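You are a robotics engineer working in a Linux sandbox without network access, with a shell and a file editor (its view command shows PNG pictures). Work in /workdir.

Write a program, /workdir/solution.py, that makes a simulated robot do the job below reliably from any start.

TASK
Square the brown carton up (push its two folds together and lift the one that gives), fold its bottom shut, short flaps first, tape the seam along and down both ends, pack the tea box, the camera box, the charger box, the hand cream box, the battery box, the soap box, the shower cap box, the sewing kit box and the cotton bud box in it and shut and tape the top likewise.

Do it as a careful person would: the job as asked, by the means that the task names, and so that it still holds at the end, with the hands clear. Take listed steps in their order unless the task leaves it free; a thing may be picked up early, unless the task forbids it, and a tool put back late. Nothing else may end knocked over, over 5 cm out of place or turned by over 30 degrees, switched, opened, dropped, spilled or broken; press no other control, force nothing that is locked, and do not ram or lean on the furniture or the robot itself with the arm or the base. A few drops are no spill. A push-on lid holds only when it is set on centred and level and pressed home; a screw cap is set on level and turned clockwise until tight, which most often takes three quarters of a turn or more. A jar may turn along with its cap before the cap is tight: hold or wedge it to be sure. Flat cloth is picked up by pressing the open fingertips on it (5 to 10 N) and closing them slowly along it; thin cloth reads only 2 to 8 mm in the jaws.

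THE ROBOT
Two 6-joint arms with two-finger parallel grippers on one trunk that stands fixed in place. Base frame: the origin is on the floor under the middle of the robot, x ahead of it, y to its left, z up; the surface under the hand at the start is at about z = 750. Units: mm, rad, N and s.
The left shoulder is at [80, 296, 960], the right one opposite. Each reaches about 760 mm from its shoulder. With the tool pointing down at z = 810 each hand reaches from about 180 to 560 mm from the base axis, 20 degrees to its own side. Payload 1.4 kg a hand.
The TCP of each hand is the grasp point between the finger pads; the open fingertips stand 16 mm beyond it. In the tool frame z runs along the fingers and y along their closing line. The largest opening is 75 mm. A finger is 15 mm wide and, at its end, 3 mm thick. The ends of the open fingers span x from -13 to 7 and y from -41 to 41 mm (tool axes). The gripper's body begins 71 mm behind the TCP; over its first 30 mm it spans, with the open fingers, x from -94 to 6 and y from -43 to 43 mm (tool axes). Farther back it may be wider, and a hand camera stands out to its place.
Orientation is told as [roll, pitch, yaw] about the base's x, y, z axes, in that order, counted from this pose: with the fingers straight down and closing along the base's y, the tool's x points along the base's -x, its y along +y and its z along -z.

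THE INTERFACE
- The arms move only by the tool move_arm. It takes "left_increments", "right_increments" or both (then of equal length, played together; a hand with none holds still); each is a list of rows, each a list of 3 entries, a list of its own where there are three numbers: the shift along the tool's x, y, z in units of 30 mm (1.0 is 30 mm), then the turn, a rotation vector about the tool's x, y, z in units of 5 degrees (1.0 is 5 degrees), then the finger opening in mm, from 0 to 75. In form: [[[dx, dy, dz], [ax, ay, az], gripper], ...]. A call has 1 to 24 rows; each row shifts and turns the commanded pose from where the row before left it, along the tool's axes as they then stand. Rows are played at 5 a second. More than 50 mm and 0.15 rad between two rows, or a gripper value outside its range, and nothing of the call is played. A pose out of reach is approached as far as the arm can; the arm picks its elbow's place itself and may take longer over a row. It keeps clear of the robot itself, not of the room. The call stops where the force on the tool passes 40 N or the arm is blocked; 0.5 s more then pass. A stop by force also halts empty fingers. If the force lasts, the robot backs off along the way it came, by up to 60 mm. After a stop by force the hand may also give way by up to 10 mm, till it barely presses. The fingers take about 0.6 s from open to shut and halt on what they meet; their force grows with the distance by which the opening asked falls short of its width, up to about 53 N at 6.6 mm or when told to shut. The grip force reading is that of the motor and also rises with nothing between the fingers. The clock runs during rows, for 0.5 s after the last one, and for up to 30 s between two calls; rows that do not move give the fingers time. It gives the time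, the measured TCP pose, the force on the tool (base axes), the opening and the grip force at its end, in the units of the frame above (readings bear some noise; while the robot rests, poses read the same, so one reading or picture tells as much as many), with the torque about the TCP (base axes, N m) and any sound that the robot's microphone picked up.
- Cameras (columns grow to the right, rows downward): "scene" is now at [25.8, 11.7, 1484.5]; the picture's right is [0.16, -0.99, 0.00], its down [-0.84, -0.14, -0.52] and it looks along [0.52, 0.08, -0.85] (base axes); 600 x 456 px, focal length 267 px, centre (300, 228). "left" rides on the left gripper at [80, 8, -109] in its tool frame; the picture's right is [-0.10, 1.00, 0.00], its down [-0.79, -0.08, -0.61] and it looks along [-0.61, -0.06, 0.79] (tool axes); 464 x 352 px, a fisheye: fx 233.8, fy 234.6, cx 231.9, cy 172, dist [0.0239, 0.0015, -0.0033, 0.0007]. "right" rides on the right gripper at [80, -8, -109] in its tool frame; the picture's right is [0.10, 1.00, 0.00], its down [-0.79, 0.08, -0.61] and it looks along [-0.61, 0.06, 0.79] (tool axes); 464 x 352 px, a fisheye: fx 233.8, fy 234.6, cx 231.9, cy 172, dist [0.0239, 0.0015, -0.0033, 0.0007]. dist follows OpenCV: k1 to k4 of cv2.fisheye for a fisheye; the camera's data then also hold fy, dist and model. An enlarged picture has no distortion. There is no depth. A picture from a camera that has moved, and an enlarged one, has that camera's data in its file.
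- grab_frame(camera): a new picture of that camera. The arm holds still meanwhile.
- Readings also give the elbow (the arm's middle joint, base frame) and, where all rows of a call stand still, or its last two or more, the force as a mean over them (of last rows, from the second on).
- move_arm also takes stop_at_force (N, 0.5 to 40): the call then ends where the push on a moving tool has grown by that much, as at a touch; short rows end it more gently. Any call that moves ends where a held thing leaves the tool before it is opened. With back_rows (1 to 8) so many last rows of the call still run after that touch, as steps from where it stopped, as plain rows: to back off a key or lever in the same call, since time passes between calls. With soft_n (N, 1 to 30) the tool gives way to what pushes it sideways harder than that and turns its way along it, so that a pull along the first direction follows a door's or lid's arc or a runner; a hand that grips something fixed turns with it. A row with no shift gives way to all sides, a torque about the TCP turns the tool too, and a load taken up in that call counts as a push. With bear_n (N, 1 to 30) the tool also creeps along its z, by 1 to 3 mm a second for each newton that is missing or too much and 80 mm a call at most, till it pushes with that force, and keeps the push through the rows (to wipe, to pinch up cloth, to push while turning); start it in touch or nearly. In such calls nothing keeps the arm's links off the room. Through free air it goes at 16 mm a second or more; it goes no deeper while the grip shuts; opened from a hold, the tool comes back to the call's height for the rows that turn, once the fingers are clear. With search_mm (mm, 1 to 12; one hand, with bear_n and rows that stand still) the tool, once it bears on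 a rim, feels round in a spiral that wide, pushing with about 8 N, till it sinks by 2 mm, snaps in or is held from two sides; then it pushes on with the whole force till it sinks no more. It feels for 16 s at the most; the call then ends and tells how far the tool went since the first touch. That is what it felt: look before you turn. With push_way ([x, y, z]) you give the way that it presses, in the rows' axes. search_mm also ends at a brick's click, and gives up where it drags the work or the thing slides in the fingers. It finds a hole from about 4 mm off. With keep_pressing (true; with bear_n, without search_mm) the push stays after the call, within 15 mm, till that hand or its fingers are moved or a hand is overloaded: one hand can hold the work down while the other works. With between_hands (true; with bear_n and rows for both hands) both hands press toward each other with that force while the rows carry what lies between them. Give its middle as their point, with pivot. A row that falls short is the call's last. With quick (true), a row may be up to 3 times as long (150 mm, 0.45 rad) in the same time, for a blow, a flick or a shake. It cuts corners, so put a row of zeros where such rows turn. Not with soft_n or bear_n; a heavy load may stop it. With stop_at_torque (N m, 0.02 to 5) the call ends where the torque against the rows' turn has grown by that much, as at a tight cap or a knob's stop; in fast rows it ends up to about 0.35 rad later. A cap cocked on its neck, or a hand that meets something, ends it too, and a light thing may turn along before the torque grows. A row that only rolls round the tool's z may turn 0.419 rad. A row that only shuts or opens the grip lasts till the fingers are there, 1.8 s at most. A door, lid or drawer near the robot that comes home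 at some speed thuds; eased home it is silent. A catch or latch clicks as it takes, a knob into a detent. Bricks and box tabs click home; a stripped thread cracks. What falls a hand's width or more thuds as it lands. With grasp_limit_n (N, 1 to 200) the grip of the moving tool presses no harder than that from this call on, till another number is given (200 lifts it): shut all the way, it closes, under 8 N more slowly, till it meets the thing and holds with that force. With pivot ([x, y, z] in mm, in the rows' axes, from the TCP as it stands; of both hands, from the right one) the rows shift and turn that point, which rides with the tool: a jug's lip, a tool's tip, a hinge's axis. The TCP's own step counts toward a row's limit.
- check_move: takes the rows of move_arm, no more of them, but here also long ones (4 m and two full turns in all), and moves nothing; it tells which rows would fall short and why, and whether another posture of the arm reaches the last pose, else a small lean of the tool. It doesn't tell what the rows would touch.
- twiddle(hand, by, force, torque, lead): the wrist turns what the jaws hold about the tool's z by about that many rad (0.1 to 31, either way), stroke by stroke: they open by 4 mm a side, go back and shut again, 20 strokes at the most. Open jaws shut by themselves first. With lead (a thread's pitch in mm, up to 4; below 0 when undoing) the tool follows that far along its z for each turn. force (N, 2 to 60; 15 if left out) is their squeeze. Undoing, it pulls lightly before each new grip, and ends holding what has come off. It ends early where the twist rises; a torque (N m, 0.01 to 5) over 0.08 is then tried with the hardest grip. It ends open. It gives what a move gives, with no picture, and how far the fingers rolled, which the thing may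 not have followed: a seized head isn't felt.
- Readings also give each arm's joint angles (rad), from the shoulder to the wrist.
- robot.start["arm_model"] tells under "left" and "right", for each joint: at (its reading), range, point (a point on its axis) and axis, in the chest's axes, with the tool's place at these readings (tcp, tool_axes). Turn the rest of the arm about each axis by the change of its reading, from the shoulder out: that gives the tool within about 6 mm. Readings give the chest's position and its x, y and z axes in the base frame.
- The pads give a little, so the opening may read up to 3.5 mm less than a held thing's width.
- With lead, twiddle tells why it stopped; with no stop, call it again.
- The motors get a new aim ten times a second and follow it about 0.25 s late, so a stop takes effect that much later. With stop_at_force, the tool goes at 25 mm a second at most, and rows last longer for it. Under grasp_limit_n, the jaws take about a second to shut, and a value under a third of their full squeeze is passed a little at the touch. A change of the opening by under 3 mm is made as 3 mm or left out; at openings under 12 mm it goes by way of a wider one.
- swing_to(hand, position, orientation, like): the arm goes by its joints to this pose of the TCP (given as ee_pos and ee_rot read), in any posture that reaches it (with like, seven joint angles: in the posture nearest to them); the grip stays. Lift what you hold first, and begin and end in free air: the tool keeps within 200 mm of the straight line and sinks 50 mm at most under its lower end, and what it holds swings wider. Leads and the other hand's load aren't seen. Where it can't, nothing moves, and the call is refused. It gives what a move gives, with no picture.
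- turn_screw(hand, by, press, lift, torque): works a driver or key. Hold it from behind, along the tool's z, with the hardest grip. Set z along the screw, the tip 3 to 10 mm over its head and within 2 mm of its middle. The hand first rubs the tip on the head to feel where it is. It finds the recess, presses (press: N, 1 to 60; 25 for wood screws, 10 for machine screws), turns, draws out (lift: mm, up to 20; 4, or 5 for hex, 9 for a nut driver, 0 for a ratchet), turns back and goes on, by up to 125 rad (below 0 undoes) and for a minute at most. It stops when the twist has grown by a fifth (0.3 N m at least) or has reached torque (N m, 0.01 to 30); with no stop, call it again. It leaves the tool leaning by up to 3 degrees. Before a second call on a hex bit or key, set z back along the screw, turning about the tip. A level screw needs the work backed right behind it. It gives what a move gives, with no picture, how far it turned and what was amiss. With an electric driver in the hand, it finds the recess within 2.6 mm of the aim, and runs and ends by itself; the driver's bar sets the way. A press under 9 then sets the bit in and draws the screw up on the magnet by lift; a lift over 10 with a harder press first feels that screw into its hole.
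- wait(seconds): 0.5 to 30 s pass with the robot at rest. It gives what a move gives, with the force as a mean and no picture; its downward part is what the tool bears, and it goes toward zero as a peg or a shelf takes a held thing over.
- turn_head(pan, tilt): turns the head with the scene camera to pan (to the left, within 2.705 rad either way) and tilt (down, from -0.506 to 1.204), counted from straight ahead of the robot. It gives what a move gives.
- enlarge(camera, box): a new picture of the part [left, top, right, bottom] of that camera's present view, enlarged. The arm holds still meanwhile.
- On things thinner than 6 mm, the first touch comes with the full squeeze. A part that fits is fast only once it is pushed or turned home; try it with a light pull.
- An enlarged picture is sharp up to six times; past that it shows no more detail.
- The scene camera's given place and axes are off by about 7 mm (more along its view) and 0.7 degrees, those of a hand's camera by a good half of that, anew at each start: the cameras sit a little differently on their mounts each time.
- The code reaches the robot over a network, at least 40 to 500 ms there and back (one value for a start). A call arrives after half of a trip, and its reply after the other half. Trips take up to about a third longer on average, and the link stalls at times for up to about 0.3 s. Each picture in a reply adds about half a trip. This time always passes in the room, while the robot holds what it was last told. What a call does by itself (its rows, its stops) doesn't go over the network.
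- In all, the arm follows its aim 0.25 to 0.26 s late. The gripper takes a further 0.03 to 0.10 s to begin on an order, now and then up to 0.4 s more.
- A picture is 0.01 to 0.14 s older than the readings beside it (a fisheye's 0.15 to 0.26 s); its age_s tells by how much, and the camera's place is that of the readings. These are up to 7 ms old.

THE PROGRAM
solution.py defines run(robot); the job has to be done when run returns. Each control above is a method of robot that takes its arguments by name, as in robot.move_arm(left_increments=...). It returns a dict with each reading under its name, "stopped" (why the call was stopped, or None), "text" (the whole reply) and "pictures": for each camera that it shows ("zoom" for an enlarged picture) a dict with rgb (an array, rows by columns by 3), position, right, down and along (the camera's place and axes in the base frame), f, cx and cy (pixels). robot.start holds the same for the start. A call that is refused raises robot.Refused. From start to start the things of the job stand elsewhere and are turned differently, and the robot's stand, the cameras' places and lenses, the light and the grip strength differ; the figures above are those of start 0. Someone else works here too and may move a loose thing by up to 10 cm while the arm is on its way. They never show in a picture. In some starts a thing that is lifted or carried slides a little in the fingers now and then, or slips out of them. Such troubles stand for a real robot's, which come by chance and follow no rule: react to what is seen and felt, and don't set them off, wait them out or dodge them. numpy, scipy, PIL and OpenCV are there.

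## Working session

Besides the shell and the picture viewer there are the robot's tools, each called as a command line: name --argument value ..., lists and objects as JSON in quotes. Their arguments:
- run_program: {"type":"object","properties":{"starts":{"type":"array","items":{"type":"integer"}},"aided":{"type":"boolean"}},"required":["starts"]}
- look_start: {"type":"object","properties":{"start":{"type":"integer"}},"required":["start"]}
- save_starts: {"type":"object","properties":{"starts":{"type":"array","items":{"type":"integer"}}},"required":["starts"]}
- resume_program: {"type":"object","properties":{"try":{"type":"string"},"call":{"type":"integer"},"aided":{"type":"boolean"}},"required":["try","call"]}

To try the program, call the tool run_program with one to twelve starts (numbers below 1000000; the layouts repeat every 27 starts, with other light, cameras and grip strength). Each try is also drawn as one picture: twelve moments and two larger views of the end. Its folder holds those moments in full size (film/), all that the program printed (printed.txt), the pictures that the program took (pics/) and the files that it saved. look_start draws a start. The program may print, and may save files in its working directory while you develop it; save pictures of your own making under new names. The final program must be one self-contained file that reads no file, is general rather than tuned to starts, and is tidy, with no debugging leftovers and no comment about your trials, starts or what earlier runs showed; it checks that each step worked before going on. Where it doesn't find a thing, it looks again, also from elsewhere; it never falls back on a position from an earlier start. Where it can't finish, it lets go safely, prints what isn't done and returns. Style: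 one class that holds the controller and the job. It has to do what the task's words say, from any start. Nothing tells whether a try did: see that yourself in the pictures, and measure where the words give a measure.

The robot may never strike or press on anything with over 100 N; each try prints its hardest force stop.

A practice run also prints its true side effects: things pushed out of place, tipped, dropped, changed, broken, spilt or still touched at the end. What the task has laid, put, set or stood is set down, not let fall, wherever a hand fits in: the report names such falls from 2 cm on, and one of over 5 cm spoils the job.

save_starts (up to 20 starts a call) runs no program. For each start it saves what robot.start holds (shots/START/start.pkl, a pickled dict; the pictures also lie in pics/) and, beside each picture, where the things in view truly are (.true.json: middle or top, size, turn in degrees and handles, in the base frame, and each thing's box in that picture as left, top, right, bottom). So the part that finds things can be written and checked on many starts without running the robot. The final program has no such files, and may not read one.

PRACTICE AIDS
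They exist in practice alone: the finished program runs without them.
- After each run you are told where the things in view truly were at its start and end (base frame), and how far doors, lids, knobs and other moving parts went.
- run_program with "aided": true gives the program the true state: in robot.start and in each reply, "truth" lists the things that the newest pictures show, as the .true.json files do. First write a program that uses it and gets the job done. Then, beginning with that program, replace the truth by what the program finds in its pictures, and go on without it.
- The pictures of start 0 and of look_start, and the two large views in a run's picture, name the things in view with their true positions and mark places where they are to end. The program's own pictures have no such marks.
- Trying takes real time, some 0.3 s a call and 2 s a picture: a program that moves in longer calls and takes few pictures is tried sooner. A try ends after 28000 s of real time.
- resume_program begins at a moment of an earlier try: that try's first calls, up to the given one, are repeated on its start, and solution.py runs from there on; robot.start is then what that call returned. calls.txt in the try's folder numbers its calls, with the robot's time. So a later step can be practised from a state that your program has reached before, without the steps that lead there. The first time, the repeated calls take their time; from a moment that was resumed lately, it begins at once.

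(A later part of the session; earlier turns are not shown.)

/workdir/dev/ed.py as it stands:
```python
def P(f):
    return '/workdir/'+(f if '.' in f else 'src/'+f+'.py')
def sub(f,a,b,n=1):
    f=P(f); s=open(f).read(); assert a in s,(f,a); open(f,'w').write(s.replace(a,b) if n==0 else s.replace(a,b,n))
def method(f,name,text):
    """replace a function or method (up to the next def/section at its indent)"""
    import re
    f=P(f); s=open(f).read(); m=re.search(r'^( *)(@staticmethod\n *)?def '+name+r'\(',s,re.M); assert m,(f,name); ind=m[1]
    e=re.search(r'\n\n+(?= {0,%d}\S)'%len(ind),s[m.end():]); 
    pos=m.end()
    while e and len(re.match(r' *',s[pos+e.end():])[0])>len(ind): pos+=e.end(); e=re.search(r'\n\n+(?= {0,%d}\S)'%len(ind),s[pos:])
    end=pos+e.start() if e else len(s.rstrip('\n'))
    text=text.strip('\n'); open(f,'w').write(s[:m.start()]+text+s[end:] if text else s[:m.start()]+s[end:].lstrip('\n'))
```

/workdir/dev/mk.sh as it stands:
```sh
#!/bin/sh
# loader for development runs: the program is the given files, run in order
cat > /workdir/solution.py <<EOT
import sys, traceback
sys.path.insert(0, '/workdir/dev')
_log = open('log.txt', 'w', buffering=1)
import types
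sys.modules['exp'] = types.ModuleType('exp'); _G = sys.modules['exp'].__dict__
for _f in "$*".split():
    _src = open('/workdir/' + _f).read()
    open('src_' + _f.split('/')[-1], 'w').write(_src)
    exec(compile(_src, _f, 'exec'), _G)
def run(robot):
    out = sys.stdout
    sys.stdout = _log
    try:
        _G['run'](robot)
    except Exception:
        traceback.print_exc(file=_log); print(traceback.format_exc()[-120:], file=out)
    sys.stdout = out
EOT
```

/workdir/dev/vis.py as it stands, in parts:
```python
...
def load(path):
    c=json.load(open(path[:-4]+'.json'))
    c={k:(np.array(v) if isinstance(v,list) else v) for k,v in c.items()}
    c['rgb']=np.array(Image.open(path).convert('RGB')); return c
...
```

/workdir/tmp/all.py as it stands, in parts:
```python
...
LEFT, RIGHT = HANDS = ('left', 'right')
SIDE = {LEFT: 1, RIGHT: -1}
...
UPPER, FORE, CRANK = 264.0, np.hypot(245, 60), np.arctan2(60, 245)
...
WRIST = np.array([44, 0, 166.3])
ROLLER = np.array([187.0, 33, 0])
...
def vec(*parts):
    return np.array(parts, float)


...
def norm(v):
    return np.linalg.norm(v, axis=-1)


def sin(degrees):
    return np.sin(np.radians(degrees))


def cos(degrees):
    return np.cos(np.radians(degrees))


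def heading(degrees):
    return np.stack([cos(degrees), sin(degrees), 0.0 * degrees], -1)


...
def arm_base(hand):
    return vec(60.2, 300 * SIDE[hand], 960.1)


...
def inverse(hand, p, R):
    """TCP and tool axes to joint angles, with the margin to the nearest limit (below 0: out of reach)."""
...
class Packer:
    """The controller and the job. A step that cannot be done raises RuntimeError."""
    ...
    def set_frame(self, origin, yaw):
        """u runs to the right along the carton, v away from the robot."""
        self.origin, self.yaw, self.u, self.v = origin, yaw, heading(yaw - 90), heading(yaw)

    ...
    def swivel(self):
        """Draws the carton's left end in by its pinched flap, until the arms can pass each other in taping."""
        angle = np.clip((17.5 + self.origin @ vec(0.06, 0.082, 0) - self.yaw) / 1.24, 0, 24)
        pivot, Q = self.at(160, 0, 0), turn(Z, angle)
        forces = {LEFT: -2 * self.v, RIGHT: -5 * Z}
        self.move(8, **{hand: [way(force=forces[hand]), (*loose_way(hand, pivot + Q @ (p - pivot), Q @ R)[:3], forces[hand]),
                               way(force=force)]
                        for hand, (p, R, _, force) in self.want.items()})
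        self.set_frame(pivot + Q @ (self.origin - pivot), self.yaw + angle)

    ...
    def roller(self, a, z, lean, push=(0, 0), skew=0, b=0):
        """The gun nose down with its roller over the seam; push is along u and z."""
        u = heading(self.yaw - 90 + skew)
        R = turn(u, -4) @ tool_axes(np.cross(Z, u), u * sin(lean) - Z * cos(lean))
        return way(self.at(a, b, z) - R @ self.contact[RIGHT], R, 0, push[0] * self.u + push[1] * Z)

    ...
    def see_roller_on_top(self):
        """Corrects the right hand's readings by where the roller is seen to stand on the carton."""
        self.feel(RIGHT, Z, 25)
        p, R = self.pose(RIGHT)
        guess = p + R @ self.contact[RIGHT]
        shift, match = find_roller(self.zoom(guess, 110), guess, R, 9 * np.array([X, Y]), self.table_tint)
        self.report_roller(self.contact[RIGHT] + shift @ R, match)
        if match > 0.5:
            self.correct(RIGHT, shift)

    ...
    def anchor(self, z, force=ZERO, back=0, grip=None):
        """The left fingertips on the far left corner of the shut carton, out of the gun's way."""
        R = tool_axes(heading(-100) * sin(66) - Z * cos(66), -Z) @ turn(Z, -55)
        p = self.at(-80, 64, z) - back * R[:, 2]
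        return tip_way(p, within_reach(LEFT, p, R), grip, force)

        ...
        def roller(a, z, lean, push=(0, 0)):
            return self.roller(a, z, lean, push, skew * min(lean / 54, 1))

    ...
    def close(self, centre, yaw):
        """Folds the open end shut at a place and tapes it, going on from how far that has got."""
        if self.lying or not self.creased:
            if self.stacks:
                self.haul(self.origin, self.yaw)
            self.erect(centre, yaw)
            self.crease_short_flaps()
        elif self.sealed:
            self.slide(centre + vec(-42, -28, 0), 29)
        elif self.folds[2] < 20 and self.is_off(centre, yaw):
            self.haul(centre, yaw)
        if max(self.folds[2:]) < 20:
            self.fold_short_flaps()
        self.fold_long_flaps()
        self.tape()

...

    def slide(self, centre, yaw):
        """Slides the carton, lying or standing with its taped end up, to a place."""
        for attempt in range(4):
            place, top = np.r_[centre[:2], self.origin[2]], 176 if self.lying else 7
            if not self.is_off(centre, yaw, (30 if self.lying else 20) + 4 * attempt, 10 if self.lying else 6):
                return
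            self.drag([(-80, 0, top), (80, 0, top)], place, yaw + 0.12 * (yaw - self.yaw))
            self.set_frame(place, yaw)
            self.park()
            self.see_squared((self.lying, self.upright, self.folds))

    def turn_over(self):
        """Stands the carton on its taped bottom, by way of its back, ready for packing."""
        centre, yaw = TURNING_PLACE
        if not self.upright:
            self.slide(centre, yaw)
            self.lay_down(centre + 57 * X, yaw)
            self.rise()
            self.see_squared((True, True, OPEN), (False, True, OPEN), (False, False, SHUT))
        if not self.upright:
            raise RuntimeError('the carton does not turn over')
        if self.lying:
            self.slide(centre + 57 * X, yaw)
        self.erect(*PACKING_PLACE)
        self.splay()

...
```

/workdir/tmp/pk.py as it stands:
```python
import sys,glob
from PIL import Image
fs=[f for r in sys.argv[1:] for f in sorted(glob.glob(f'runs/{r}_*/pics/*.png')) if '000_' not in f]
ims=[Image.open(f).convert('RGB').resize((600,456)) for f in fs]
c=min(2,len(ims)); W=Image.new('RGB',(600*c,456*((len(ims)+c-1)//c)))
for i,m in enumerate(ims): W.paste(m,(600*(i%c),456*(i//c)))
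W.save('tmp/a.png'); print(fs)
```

```bash
cd /workdir && python3 tmp/pk.py 179; head -30 runs/179*/t.txt; for r in 151_start1037 154_start1045 154_start1051 162_start1052 162_start1090 168_start1024 168_start2046 168_start2095 171_start1105 171_start1106; do echo $r $(grep -B3 -A1 leant runs/$r/log.txt | cut -c1-42 | head -6); done
```

```text
['runs/179_start1104/pics/336_zoom.png', 'runs/179_start1104/pics/337_left.png']
t: 527.4
left_ee_pos: [462.4, -28.6, 952.7]
left_ee_rot: [-1.101, -0.532, -0.412]
left_wrist_force: [-2.8, -0.5, 15.0]
left_wrist_torque: [-0.25, 0.08, -0.02]
left_opening: 0.0
left_gripper_force: 39.1
left_joint angles: [0.394, 0.829, 0.0, 1.117, 0.693, 0.461, -0.033]
left_elbow: [257.9, 216.9, 1137.9]
right_ee_pos: [273.7, 47.6, 1101.9]
right_ee_rot: [-1.59, -0.702, 2.017]
right_wrist_force: [1.7, -23.5, -7.4]
right_wrist_torque: [1.12, 0.11, 0.58]
right_opening: 21.8
right_gripper_force: 55.5
right_joint angles: [1.415, -0.054, 0.0, 2.265, -0.667, 2.553, -0.892]
right_elbow: [61.0, -294.1, 1224.1]
right joints allow a turn about the tool's z of: [2.967, -1.047]
the left forearm leant on something, up to 16 N
chest position: [-0.3, -0.0, 960.1]
chest axes: [[1.0, 0.0, 0.0002], [0.0, 1.0, 0.0001], [-0.0002, -0.0001, 1.0]]
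head pan, tilt: [0.0, 1.0]

t: 529.0
left_ee_pos: [462.4, -28.6, 952.7]
left_ee_rot: [-1.101, -0.532, -0.412]
left_wrist_force: [-2.7, 0.0, 15.2]
left_mean force: [-2.53, -0.16, 14.87]
left_wrist_torque: [-0.27, 0.13, 0.02]
left_opening: 0.0
151_start1037 --ck 224 creased t 402.5 235 carton 462 -140 17 88 88 88 -1 -1 S q= --ck 235 short t 427.1 TEXT 239 the right forearm leant on someth 243 carton 468 -137 16 88 87 85 0 76 S q=0
154_start1045 --ck 229 creased t 374.3 240 carton 474 -123 18 88 88 88 0 -2 S q=0 --ck 240 short t 396.8 TEXT 244 the right forearm leant on someth 248 carton 474 -126 19 90 87 87 0 76 S q=0
154_start1051 --ck 201 creased t 347.8 212 carton 474 -123 17 88 88 88 -5 -2 S q= --ck 212 short t 370.8 TEXT 216 the right forearm leant on someth 220 carton 474 -125 21 89 87 88 -3 77 S q=
162_start1052 --ck 284 creased t 456.2 295 carton 470 -123 17 88 88 88 -3 -1 S q= --ck 295 short t 479.1 TEXT 299 the right forearm leant on someth 303 carton 469 -128 21 90 95 87 -3 77 S q=
162_start1090 495 carton 351 -60 9 90 2 20 21 1 S q=0.73 ROOM 496 lay_down 1776 left wall -18 arm 0 STOP 497 stopped in row 2 (left hand): the TEXT 497 the left forearm leant on somethi TROUBLE 497 turn_over:1805 lay_down:1776 m Trouble: stopped in row 2 (left hand): the
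168_start1024 --ck 206 creased t 342.2 217 carton 452 -129 16 88 88 88 0 -2 S q=0 --ck 217 short t 364.7 TEXT 221 the right forearm leant on someth 225 carton 455 -131 20 91 87 88 -2 77 S q=
168_start2046 --ck 194 creased t 314.7 205 carton 459 -129 15 88 88 88 2 -3 S q=0 --ck 205 short t 337.3 TEXT 209 the right forearm leant on someth 213 carton 458 -130 14 88 87 87 1 76 S q=0
168_start2095 --ck 236 creased t 425.7 247 carton 462 -145 15 89 88 88 -4 0 S q=0 --ck 247 short t 450.3 TEXT 251 the right forearm leant on someth 255 carton 464 -143 15 88 87 86 -1 75 S q=
171_start1105 --ck 208 creased t 343.1 219 carton 457 -127 15 88 88 88 0 -1 S q=0 --ck 219 short t 365.4 TEXT 223 the right forearm leant on someth 227 carton 459 -131 19 91 87 88 -1 77 S q=
171_start1106 --ck 328 creased t 535.0 339 carton 461 -129 16 88 88 88 -3 1 S q=0 --ck 339 short t 558.4 TEXT 343 the right forearm leant on someth 347 carton 457 -131 19 88 87 88 -2 77 S q=
```

View /workdir/tmp/a.png

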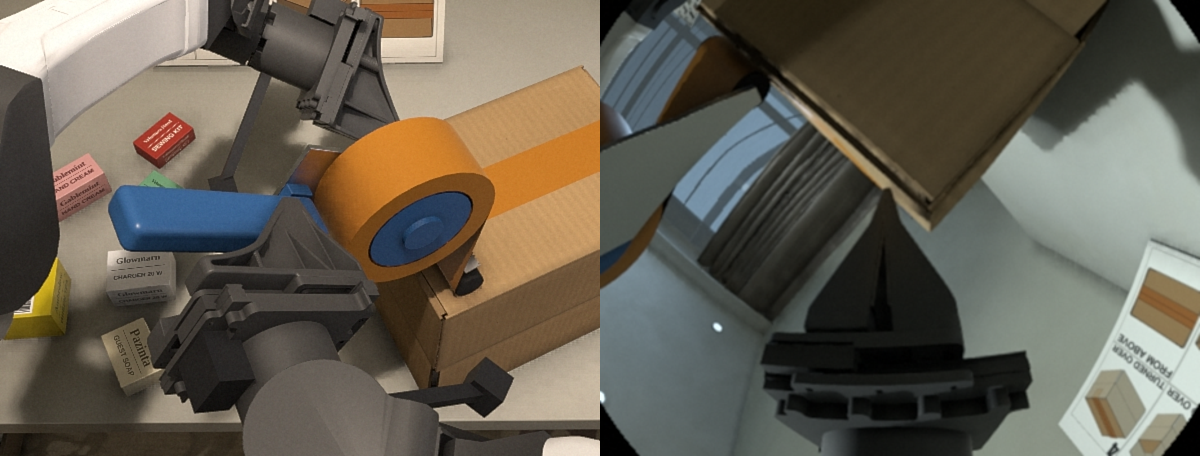

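```bash
cd /workdir && cat > tmp/cl.py <<'EOF'
import glob,pickle,sys,types
sys.modules['exp']=m=types.ModuleType('exp'); exec(open('tmp/all.py').read(),m.__dict__); from exp import *
np.set_printoptions(precision=0,suppress=True,linewidth=200)
def arm(h,p,R):
    q=inverse(h,p,R)[0]; hd=heading(-SIDE[h]*np.degrees(q[0])); e=arm_base(h)+hd*(20+UPPER*np.sin(q[1]))+Z*UPPER*np.cos(q[1]); f=q[1]+q[2]-CRANK
    return e,e+FORE*(hd*np.sin(f)+Z*np.cos(f))
def mk(o,yaw,cz,up):
    s=Packer.__new__(Packer); s.set_frame(o,yaw); s.contact={RIGHT:ROLLER+vec(2,4,cz)}; s.upright=up; return s
ST=(-88,19,50),(-110,19,54),(-148,18,58),(-150,-8,58),(-160,-42,52)
def clear(s,skew=None,full=0):
    cz=s.contact[RIGHT][2]
    if skew is None: skew=np.clip(45-s.yaw,0,min(16,17-cz/5))
    e,w=arm(LEFT,*s.anchor(10)[:2]); seg=np.linspace(e,w,30); out=[]; mg=[]
    for a,z,lean in ST:
        p,R=s.roller(a,z,lean,skew=skew*min(lean/54,1))[:2]; end=p+R@vec(-108,0,-cz*.55); out.append(norm(seg-end).min()); mg.append(inverse(RIGHT,p,R)[1])
        if full: print(end,e,end-e,np.degrees(inverse(RIGHT,p,R)[0]),p-R@WRIST)
    return np.array(out),min(mg)
if __name__=='__main__':
  rows=[]
  for d in sorted(glob.glob('runs/1[567][0-9]_*')):
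    try: log=open(d+'/log.txt').read()
    except: continue
    for mm in re.finditer(r'--ck (\d+) (long2?) t.*?roller \[\s*(\S+)\s+(\S+)\s+(\S+?)\s*\] m=(.*?)tape heard (\w+)',log,re.S):
        c=pickle.load(open(glob.glob(f'{d}/ck_{mm[1]}_*')[0],'rb')); s=mk(c['origin'],c['yaw'],float(mm[5]),c['upright']); cl,mg=clear(s)
        rows.append((cl.min(),d[5:],mm[2],s.origin[:2],round(s.yaw),mm[5],cl,round(mg,2),'leant' in mm[6],mm[7]))
  rows.sort(key=lambda r:r[0])
  for r in rows[:22]+rows[30::8]: print(*r[1:])
  print(len(rows)); clear(mk(vec(431,-148,932.6),26,18,0),full=1)
EOF
python3 tmp/cl.py
```

```text
171_start1103 long [ 389. -156.] 26 -19.9 [87. 71. 54. 71. 76.] 0.7 False True
168_start2095 long [ 429. -160.] 27 -12. [104.  84.  56.  62.  66.] 0.69 False True
168_start2095 long2 [ 462. -166.] 27 -15.6 [90. 74. 58. 75. 80.] 0.37 False True
151_start1034 long2 [ 463. -162.] 28 -12.5 [93. 78. 62. 78. 83.] 0.37 False True
151_start1015 long [ 417. -151.] 27 -7.8 [105.  87.  62.  72.  76.] 0.7 False True
168_start2065 long2 [ 468. -150.] 26 0.2 [101.  84.  64.  78.  82.] 0.39 False True
151_start1034 long [ 414. -144.] 28 -9.7 [103.  86.  64.  76.  80.] 0.7 False True
154_start1049 long [ 408. -146.] 27 -7.8 [104.  87.  65.  77.  82.] 0.7 False True
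171_start1103 long2 [ 446. -163.] 27 -18.9 [84. 72. 67. 87. 92.] 0.38 False True
162_start1057 long [ 403. -153.] 28 -9.4 [106.  90.  69.  81.  85.] 0.68 False True
162_start1058 long [ 410. -146.] 28 -7. [107.  91.  69.  81.  85.] 0.69 False True
162_start1030 long [ 414. -138.] 29 -6.9 [107.  90.  69.  81.  84.] 0.7 False True
151_start1037 long [ 439. -154.] 28 -0. [119.  99.  70.  72.  73.] 0.68 False False
160_start4 long [ 414. -142.] 29 -6.2 [110.  93.  72.  83.  86.] 0.69 False True
171_start1104 long [ 439. -146.] 26 16.5 [125. 103.  72.  73.  74.] 0.72 True False
154_start1042 long2 [ 460. -161.] 29 -11.4 [99. 86. 72. 89. 93.] 0.36 False True
168_start2046 long [ 429. -144.] 27 9.1 [120. 100.  72.  77.  79.] 0.71 False True
151_start1015 long2 [ 463. -166.] 29 -8.9 [103.  89.  73.  88.  92.] 0.35 False True
168_start2096 long [ 412. -157.] 27 -2.7 [115.  98.  74.  83.  86.] 0.66 False True
154_start1053 long [ 416. -142.] 30 -5.3 [112.  95.  74.  84.  87.] 0.68 False True
151_start1039 long [ 420. -150.] 27 2.3 [118. 100.  74.  82.  84.] 0.68 False True
162_start1030 long2 [ 465. -155.] 29 -7.4 [103.  89.  75.  90.  94.] 0.36 False True
171_start1101 long [ 410. -146.] 28 3.7 [120. 104.  81.  91.  93.] 0.67 False True
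171_start1109 long [ 422. -148.] 29 5.1 [126. 110.  86.  93.  94.] 0.65 False True
154_start1040 long [ 410. -134.] 30 4.3 [122. 107.  88.  98. 100.] 0.68 False True
151_start1027 long [ 416. -130.] 31 8.1 [126. 110.  91. 100. 102.] 0.68 False True
171_start1110 long [ 419. -139.] 30 8.8 [130. 114.  94. 102. 103.] 0.65 False True
154_start1051 long [ 437. -134.] 33 13.9 [137. 120.  99. 103. 104.] 0.64 False True
154_start1045 long [ 443. -138.] 31 18.3 [143. 125. 102. 104. 103.] 0.64 False True
168_start1071 long [ 416. -150.] 30 16.5 [143. 127. 105. 112. 113.] 0.61 False True
154_start1046 long2 [ 455. -152.] 33 10.5 [133. 123. 113. 127. 130.] 0.34 False True
154_start1044 long2 [ 455. -160.] 32 15.8 [142. 131. 120. 132. 134.] 0.33 False True
154_start1045 long2 [ 456. -157.] 32 21. [149. 138. 127. 138. 140.] 0.32 False True
114
[ 256.   83. 1172.] [ 256.  215. 1140.] [   0. -132.   32.] [ 68. -16. 135. -24. 119. -48.] [ 162.  -54. 1142.]
[ 234.  111. 1158.] [ 256.  215. 1140.] [ -22. -103.   18.] [ 73. -11. 134. -28. 123. -51.] [ 144.  -30. 1131.]
[ 207.  155. 1141.] [ 256.  215. 1140.] [-48. -59.   1.] [ 79.  -2. 129. -32. 130. -55.] [ 119.   13. 1118.]
[ 206.  157. 1115.] [ 256.  215. 1140.] [-49. -58. -25.] [ 79.   2. 132. -38. 130. -55.] [ 119.   15. 1092.]
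[ 218.  152. 1104.] [ 256.  215. 1140.] [-38. -63. -36.] [ 78.   4. 134. -43. 129. -49.] [ 126.   13. 1076.]
```

```bash
cd /workdir && sed -i 's/-cz\*.55/cz*K/; s/^ST=/K=float(sys.argv[1]) if len(sys.argv)>1 else 1\nST=/; s/rows\[:22\]+rows\[30::8\]/rows[:12]+rows[20::16]/' tmp/cl.py && python3 tmp/cl.py 1 | head -19;  grep -A2 "^cal" runs/171_start1104/log.txt | head -3; sed -n '/long t/,/tape heard/p' runs/151_start1037/log.txt | head -16 | cut -c1-170
```

```text
171_start1104 long [ 439. -146.] 26 16.5 [104.  81.  47.  50.  54.] 0.72 True False
171_start1104 long [ 431. -148.] 26 18.6 [104.  82.  51.  57.  62.] 0.7 True False
171_start1104 long [ 433. -146.] 27 17.1 [108.  87.  57.  63.  67.] 0.69 True True
168_start2046 long [ 429. -144.] 27 9.1 [108.  88.  59.  65.  69.] 0.71 False True
151_start1037 long [ 425. -142.] 28 17.7 [106.  86.  59.  67.  72.] 0.69 False False
168_start2065 long2 [ 468. -150.] 26 0.2 [101.  84.  64.  78.  82.] 0.39 False True
151_start1037 long [ 439. -154.] 28 -0. [119.  99.  70.  72.  73.] 0.68 False False
151_start1039 long [ 420. -150.] 27 2.3 [115.  97.  71.  79.  81.] 0.68 False True
162_start1047 long [ 430. -143.] 29 10.7 [115.  97.  71.  78.  80.] 0.66 False True
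171_start1104 long [ 440. -153.] 30 18.1 [119.  99.  71.  74.  76.] 0.62 False False
151_start1037 long [ 425. -146.] 28 8.5 [116.  97.  72.  79.  82.] 0.66 False True
154_start1041 long [ 413. -125.] 31 22.6 [108.  91.  72.  85.  89.] 0.68 False True
151_start1013 long [ 425. -134.] 30 1.4 [115.  97.  75.  84.  86.] 0.7 False True
171_start1109 long [ 422. -148.] 29 5.1 [119. 102.  78.  86.  88.] 0.65 False True
160_start4 long [ 414. -142.] 29 -6.2 [118. 102.  81.  91.  93.] 0.69 False True
162_start1030 long2 [ 465. -155.] 29 -7.4 [113. 100.  84.  98. 101.] 0.36 False True
171_start1105 long2 [ 468. -167.] 32 13.3 [121. 108.  92. 104. 108.] 0.32 False True
154_start1043 long2 [ 456. -162.] 32 1.4 [120. 110.  99. 114. 118.] 0.33 False True
114
cal [ 0.2 -0.4  0.2  0.4  0.8 -1.8] [-0.3  0.7  0.8  1.   1.5 -1.2] [ 2.   5.5 -1.6 -0.3  0.  -0. ] [-6.5  2.6  8.  -0.1  0.1 -0.2] [-1.3  1.5 -7.8 -0.2 -0.2  0. ]
29 carton 434 -46 -2 2 L q=0.74 
LAYOUT left [424, 6] [500. -75. 750.] -0.0 [ 404.3 -590.   780. ] 29.875965406483587
--ck 261 long t 483.4
264 gun [ 385. -610.] 27 m=0.61 None
274 roller [ 0.  0. -0.] m=-0.00 seen [164.5   0.5  37.1]
277 roller [ 1.7  6.2 32.5] m=0.73 seen [189.9  33.4  29.9]
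281 lays ['rip'] rip l tip=[-78. -12.   8.] err=[ -3. -11.   1.] op=52.8 r tip=[133.  -1.  -7.] err=[-1. -1. -1.] op=21.8 
283 roller [ 0.7 10.2 35.4] m=0.79 seen [91.3  0.2 19. ]
284 lays ['rip'] rip l tip=[-78. -11.   7.] err=[ -3. -10.   0.] op=52.5 r tip=[36. -2. 20.] err=[ 1. -2.  1.] op=21.8 
289 lays ['rip', 'rip'] rip, rip l tip=[-81.  60.   1.] err=[-1. -4. -9.] op=0.0 r tip=[-26.  -1.  18.] err=[-1. -1. -1.] op=21.8 
290 roller [ 5.5 -1.8 35.4] m=0.72 seen [-17.8   3.3  19. ]
291 lays ['rip', 'rip'] rip, rip l tip=[-81.  60.   1.] err=[-1. -4. -9.] op=0.0 r tip=[-86.  -1.  16.] err=[ 2. -1. -3.] op=21.8 
292 roller [ 1.2  7.  28.9] m=0.70 seen [-86.3  -4.4  19. ]
293 lays ['nothing'] l tip=[-81.  60.   1.] err=[-1. -4. -9.] op=0.0 r tip=[-108.   -1.   18.] err=[ 2. -1. -1.] op=21.8 
296 lays ['nothing'] l tip=[-81.  60.   1.] err=[-1. -4. -9.] op=0.0 r tip=[-137.   -0.  -50.] err=[-0. -0.  0.] op=21.8 
299 lays ['nothing'] l tip=[-81.  59.   1.] err=[-1. -5. -9.] op=0.0 r tip=[-138.  -10.  -51.] err=[-1. -1. -1.] op=21.8 
302 lays ['nothing'] l tip=[-81.  59.   1.] err=[-1. -5. -9.] op=0.0 r tip=[-138.    8.  -51.] err=[-1. -1. -1.] op=21.8 
316 carton 439 -155 28 88 90 90 84 86 S q=0.86 
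```

```bash
cd /workdir && grep -h "err put" runs/1[567][0-9]_*/log.txt | tr -d '[]' | awk '{print int($5)}' | sort -n | uniq -c | tr '\n' ';'; echo; grep -B3 -A6 "rests on" runs/171_start1106/log.txt | cut -c1-150; grep -B4 -A6 "STOP" runs/171_start1117/log.txt | cut -c1-170
```

```text
     11 2;     56 3;     77 4;     27 5;     15 6;     18 7;      5 8;      1 9;      6 10;      1 12;      1 15;      2 17;
195 cotto l grasp c=12 pitch=75 at=[398. -92. 773.] d=[10.  7.  7.],2 sc=2.1 None
    err put [ 1.  0. 15.] op 39.3
TROUBLE 205 clear_work_area:2129 shift_box:2114 put:2088
Trouble: the cotton bud box rests on something
222 cotto l grasp c=24 pitch=75 at=[408. -85. 773.] d=[ 5. -4. 10.],-1 sc=2.1 None
    err pick [ 1. -1.  4.] op 63.4
    err pick [-1.  0. -5.] op 38.9
239 showe r grasp c=31 pitch=46 at=[ 683. -101.  762.] d=[-3. -4. -4.],-1 sc=1.7 None
    err pick [4. 2. 8.] op 74.8
    err pick [-1. -1. -9.] op 57.1
    err pick [-2.  1. -4.] op 59.8
--ck 207 cleared t 368.6
210 carton 494 -194 -15 2 L q=0.78 
215 carton 503 -210 -3 2 L q=0.88 
STOP 219 stopped in row 5 (right hand): the force on the tool passed its limit at 40 N (the readings are from after the
224 lifted 15.7
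232 carton 500 -169 -4 71 L q=0.88 
--ck 232 lying t 424.5
242 carton 463 -119 10 90 S q=0.83 
--ck 242 stand t 452.5
250 carton 462 -120 11 88 1 21 0 -1 S q=0.88 
--
374 carton 412 -24 0 90 -33 -36 4 -1 S q=0.88 
--ck 374 splayed t 764.4
381 carton 412 -24 0 90 -34 -36 3 0 S q=0.87 
384 tea l grasp c=16 pitch=58 at=[448. 388. 773.] d=[-1.  5.  2.],-1 sc=2.5 None
STOP 394 stopped in row 2 (left hand): the force on the tool passed its limit at 40 N (the readings are from after the 
TROUBLE 394 pack:2245 shift_box:2114 put:2084 lower:2047 move:698 play:789 halt:804
Trouble: stopped in row 2 (left hand): the force on the tool passed its limit at 40 N (the readings are from after the stop)
409 carton 412 -24 0 90 -33 -36 4 -1 S q=0.90 
416 carton 412 -24 0 90 -34 -36 3 -1 S q=0.86 
419 tea l grasp c=10 pitch=75 at=[448. 386. 773.] d=[2. 3. 1.],-1 sc=2.5 None
433 tea l grasp c=6 pitch=89 at=[482. 388. 773.] d=[0. 1. 2.],-1 sc=2.5 None
```

```bash
cd /workdir && cat > solution.py <<'EOF'
def run(robot):
    open('t.txt','w').write(robot.start['text'])
    robot.enlarge(camera='scene', box=[20,110,320,338])
    robot.grab_frame(camera='left')
EOF
```

```text
(no output)
```

resume_program --try "171_start1106" --call 205

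```text
start 1106: the program ran to its end; ended at 312 s after 2 calls; force stops 0; side effects: post cotton bud is still touched; picture: runs/180_start1106/film.png
truly, at the start (base frame, mm): tea box middle [595.0, 316.0, 773.0], turned -145.0 degrees; brown carton inside top [448.0, -107.0, 838.0], turned -85.0 degrees; camera box middle [490.0, 209.0, 772.0], turned -94.0 degrees; charger box middle [465.0, 292.0, 767.0], turned -3.0 degrees; hand cream box middle [517.0, 127.0, 768.0], turned 164.0 degrees; battery box middle [672.0, 154.0, 764.0], turned -59.0 degrees; soap box middle [418.0, 131.0, 762.0], turned 0.0 degrees; shower cap box middle [706.0, -89.0, 762.0], turned -38.0 degrees; sewing kit box middle [613.0, 62.0, 760.0], turned -128.0 degrees; cotton bud box middle [713.0, -225.0, 761.0], turned 88.0 degrees; brown carton front bottom flap middle [399.0, -111.0, 752.0], turned to 0.0 degrees (shut 90.0, open 0.0); brown carton left bottom flap middle [400.0, -76.0, 759.0], turned to 0.0 degrees (shut 90.0, open 0.0); brown carton back bottom flap middle [414.0, -280.0, 762.0], turned to 0.0 degrees (shut 90.0, open 0.0); brown carton left wall middle [490.0, -68.0, 759.0], turned to 2.0 degrees (shut 90.0, open 0.0); brown carton back wall middle [508.0, -272.0, 762.0], turned to 178.0 degrees (shut 90.0, open 0.0); brown carton left top flap middle [579.0, -60.0, 759.0], turned to 0.0 degrees (shut 90.0, open 0.0)
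truly, at the end (base frame, mm): brown carton middle [487.0, -101.0, 752.0], turned -87.0 degrees; tea box middle [595.0, 316.0, 773.0], turned -145.0 degrees; brown carton inside top [443.0, -104.0, 838.0], turned -87.0 degrees; camera box middle [515.0, 389.0, 772.0], turned -169.0 degrees; charger box middle [465.0, 292.0, 767.0], turned -3.0 degrees; hand cream box middle [394.0, 231.0, 768.0], turned 153.0 degrees; battery box middle [641.0, 202.0, 764.0], turned -91.0 degrees; soap box middle [391.0, 358.0, 762.0], turned 24.0 degrees; shower cap box middle [679.0, -99.0, 762.0], turned -39.0 degrees; sewing kit box middle [538.0, 214.0, 760.0], turned -101.0 degrees; cotton bud box middle [583.0, 169.0, 774.0], turned -164.0 degrees; brown carton left top flap middle [575.0, -61.0, 759.0], turned to 0.0 degrees (shut 90.0, open 0.0); brown carton left wall middle [485.0, -66.0, 759.0], turned to 2.0 degrees (shut 90.0, open 0.0); brown carton front top flap middle [581.0, -96.0, 752.0], turned to 0.0 degrees (shut 90.0, open 0.0); brown carton left bottom flap middle [395.0, -71.0, 758.0], turned to 0.3 degrees (shut 90.0, open 0.0); brown carton back bottom flap middle [403.0, -276.0, 762.0], turned to 0.0 degrees (shut 90.0, open 0.0)
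truly, parts that move: brown carton front bottom flap turns from 90 (shut) to 0 (open) degrees: 0 at the start, 0 to 0 on the way, -0 at the end; brown carton left bottom flap turns from 90 (shut) to 0 (open) degrees: 0 at the start, 0 to 0.3 on the way, 0.3 at the end; brown carton back bottom flap turns from 90 (shut) to 0 (open) degrees: 0 at the start, 0 to 0 on the way, 0 at the end; brown carton left wall turns from 90 (shut) to 0 (open) degrees: 2 at the start, 2 to 2 on the way, 2 at the end; brown carton back wall turns from 90 (shut) to 0 (open) degrees: 178 at the start, 178 to 178 on the way, 178 at the end; brown carton left top flap turns from 90 (shut) to 0 (open) degrees: 0 at the start, 0 to 0 on the way, 0 at the end; brown carton back top flap turns from 90 (shut) to 0 (open) degrees: 0 at the start, 0 to 0.4 on the way, 0.4 at the end; brown carton front top flap turns from 90 (shut) to 0 (open) degrees: 0 at the start, 0 to 0 on the way, 0 at the end
```

resume_program --try "171_start1117" --call 393

```text
start 1117: the program ran to its end; ended at 796 s after 2 calls; force stops 1, the hardest at 40 N; side effects: post tea is still touched; picture: runs/181_start1117/film.png
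truly, at the start (base frame, mm): tea box middle [403.0, 135.0, 773.0], turned 112.0 degrees; brown carton inside top [482.0, -99.0, 838.0], turned -107.0 degrees; camera box middle [529.0, 211.0, 772.0], turned -148.0 degrees; charger box middle [496.0, 83.0, 767.0], turned -84.0 degrees; hand cream box middle [636.0, 192.0, 768.0], turned 23.0 degrees; battery box middle [759.0, -95.0, 764.0], turned -129.0 degrees; soap box middle [411.0, 292.0, 762.0], turned 92.0 degrees; shower cap box middle [617.0, 82.0, 762.0], turned 98.0 degrees; sewing kit box middle [697.0, 114.0, 760.0], turned -166.0 degrees; cotton bud box middle [735.0, -188.0, 761.0], turned 53.0 degrees; brown carton back bottom flap middle [386.0, -247.0, 762.0], turned to 0.0 degrees (shut 90.0, open 0.0); brown carton front bottom flap middle [434.0, -84.0, 752.0], turned to 0.0 degrees (shut 90.0, open 0.0); brown carton left bottom flap middle [448.0, -52.0, 759.0], turned to 0.0 degrees (shut 90.0, open 0.0); brown carton back wall middle [476.0, -274.0, 762.0], turned to 178.0 degrees (shut 90.0, open 0.0); brown carton left wall middle [534.0, -78.0, 759.0], turned to 2.0 degrees (shut 90.0, open 0.0); brown carton back top flap middle [566.0, -301.0, 762.0], turned to 0.0 degrees (shut 90.0, open 0.0)
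truly, at the end (base frame, mm): brown carton middle [494.0, -22.0, 803.0], turned -91.0 degrees; tea box middle [432.0, 381.0, 785.0], turned 164.0 degrees; brown carton inside top [408.0, -21.0, 758.0], turned -91.0 degrees; camera box middle [529.0, 211.0, 772.0], turned -148.0 degrees; charger box middle [577.0, 389.0, 767.0], turned 10.0 degrees; hand cream box middle [636.0, 192.0, 768.0], turned 23.0 degrees; battery box middle [386.0, 230.0, 764.0], turned -43.0 degrees; soap box middle [411.0, 292.0, 762.0], turned 92.0 degrees; shower cap box middle [492.0, 308.0, 762.0], turned 90.0 degrees; sewing kit box middle [602.0, 307.0, 760.0], turned -161.0 degrees; cotton bud box middle [577.0, 138.0, 761.0], turned -43.0 degrees; brown carton right top flap middle [407.0, -171.0, 884.0], turned to -36.9 degrees (shut 90.0, open 0.0); brown carton left top flap middle [408.0, 124.0, 884.0], turned to -36.6 degrees (shut 90.0, open 0.0); brown carton left wall middle [409.0, 98.0, 803.0], turned to 88.0 degrees (shut 90.0, open 0.0); brown carton right wall middle [406.0, -146.0, 803.0], turned to 88.0 degrees (shut 90.0, open 0.0); brown carton left bottom flap middle [410.0, 55.0, 756.0], turned to 89.8 degrees (shut 90.0, open 0.0)
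truly, parts that move: brown carton back bottom flap turns from 90 (shut) to 0 (open) degrees: 0 at the start, -0.5 to 90.3 on the way, 90.2 at the end; brown carton front bottom flap turns from 90 (shut) to 0 (open) degrees: 0 at the start, -1.5 to 89.8 on the way, 89.7 at the end; brown carton left bottom flap turns from 90 (shut) to 0 (open) degrees: 0 at the start, -2.1 to 107 on the way, 89.8 at the end; brown carton back wall turns from 90 (shut) to 0 (open) degrees: 178 at the start, 58.2 to 178 on the way, 92 at the end; brown carton left wall turns from 90 (shut) to 0 (open) degrees: 2 at the start, 2 to 121.8 on the way, 88 at the end; brown carton back top flap turns from 90 (shut) to 0 (open) degrees: 0 at the start, -0.8 to 5 on the way, 5 at the end; brown carton left top flap turns from 90 (shut) to 0 (open) degrees: 0 at the start, -40.1 to 1.9 on the way, -36.6 at the end; brown carton front top flap turns from 90 (shut) to 0 (open) degrees: 0 at the start, -1.2 to 1.3 on the way, -1.1 at the end
```

```bash
cd /workdir && python3 tmp/pk.py 180 181; grep -h "^left_\(ee\|wr\|joint\)" runs/18[01]*/t.txt
```

```text
['runs/180_start1106/pics/240_zoom.png', 'runs/180_start1106/pics/241_left.png', 'runs/181_start1117/pics/446_zoom.png', 'runs/181_start1117/pics/447_left.png']
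left_ee_pos: [570.4, 171.2, 785.7]
left_ee_rot: [0.027, -0.245, 0.283]
left_wrist_force: [-1.1, 1.5, 7.6]
left_wrist_torque: [0.06, -0.01, 0.03]
left_joint angles: [0.253, 1.192, 0.0, 0.728, 1.023, 1.719, 0.524]
left_ee_pos: [432.8, 383.9, 798.4]
left_ee_rot: [-0.014, -0.541, 1.307]
left_wrist_force: [1.3, 0.6, 0.6]
left_wrist_torque: [-0.06, 0.08, 0.01]
left_joint angles: [-0.106, 0.496, 0.0, 1.984, 0.433, 2.066, 1.14]
```

View /workdir/tmp/a.png

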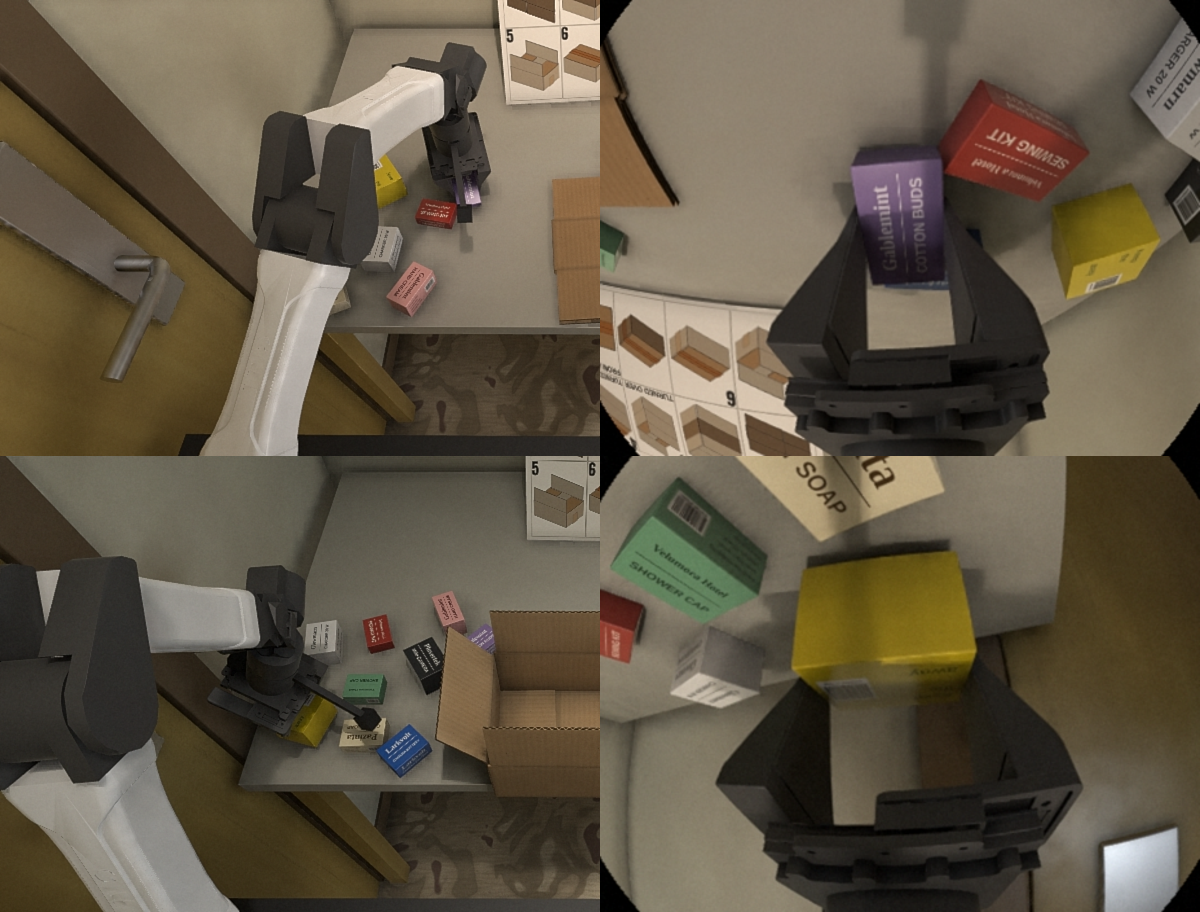

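```bash
cd /workdir && cat > tmp/e.py <<'EOF'
import sys; sys.path.insert(0,'dev')
from ed import *
sub('d_job',"angle = np.clip((17.5 + self.origin","angle = np.clip((19 + self.origin")
sub('d_job',"""        if match > 0.5:
            self.correct""","""        if match > (0.5 if norm(shift) < 15 else 0.8):
            self.correct""")
sub('d_job',"self.slide(centre + vec(-42, -28, 0), 29)","self.slide(centre + vec(-42, -28, 0), 33, 4)")
sub('d_job',"self.slide(centre, yaw)","self.slide(centre, yaw, 6)")
sub('d_job',"self.slide(centre + 57 * X, yaw)","self.slide(centre + 57 * X, yaw, 10)")
sub('d_job','''    def slide(self, centre, yaw):
        """Slides the carton, lying or standing with its taped end up, to a place."""''','''    def slide(self, centre, yaw, leeway):
        """Slides the carton, lying or standing with its taped end up, to a place and to within leeway of a yaw."""''')
sub('d_job',"+ 4 * attempt, 10 if self.lying else 6):","+ 4 * attempt, leeway):")
EOF
python3 tmp/e.py; cat src/*.py > tmp/all.py; dev/mk.sh tmp/all.py dev/d.py dev/e1.py; python3 dry.py 1 | cut -c1-200 | tail -30; python3 -c "print([(s,s%27) for s in range(1111,1140)])"
```

```text
LAYOUT left [308, 4] [500.  -90.1 750. ] -0.0 [ 391.  -605.1  780. ] 27.320798945502972
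han:l0 soa:l0 sho:l11 bat:rP12 bat:r13 bat:l13 cot:r18 cot:l15   lean drag 1244 left [ -0. -18.   0.]
  body stand_up 1374 left [183.   6. 855.]
  body stand_up 1377 left [251.  28. 811.]
  near crease 1456 right 0 cam fflap
  near fold_short_flaps 1506 right -2 body rflap
  near fold_short_flaps 1507 right -2 body rflap
  near fold_short_flaps 1508 right -24 wrist rflap
  near fold_back_flap 1557 right -2 body rflap
  near fold_back_flap 1559 right -1 body rflap
  near swivel 1540 right -1 body fflap
  near fold_front_flap 1592 left 0 body fflap
  near fold_front_flap 1594 right -1 body fflap
tea:l0 cam:l0 cha:l14 cha:l0   lean way_in 2185 left [ -6. -12.   0.]
han:l6 bat:l3 bat:l5 soa:l0 sho:l10 sho:l3   body aim 2020 left [200. 338. 852.]
sew:l3 sew:l6 cot:l14 The carton is packed and taped.
dry ok
[(1111, 4), (1112, 5), (1113, 6), (1114, 7), (1115, 8), (1116, 9), (1117, 10), (1118, 11), (1119, 12), (1120, 13), (1121, 14), (1122, 15), (1123, 16), (1124, 17), (1125, 18), (1126, 19), (1127, 20), (1128, 21), (1129, 22), (1130, 23), (1131, 24), (1132, 25), (1133, 26), (1134, 0), (1135, 1), (1136, 2), (1137, 3), (1138, 4), (1139, 5)]
```

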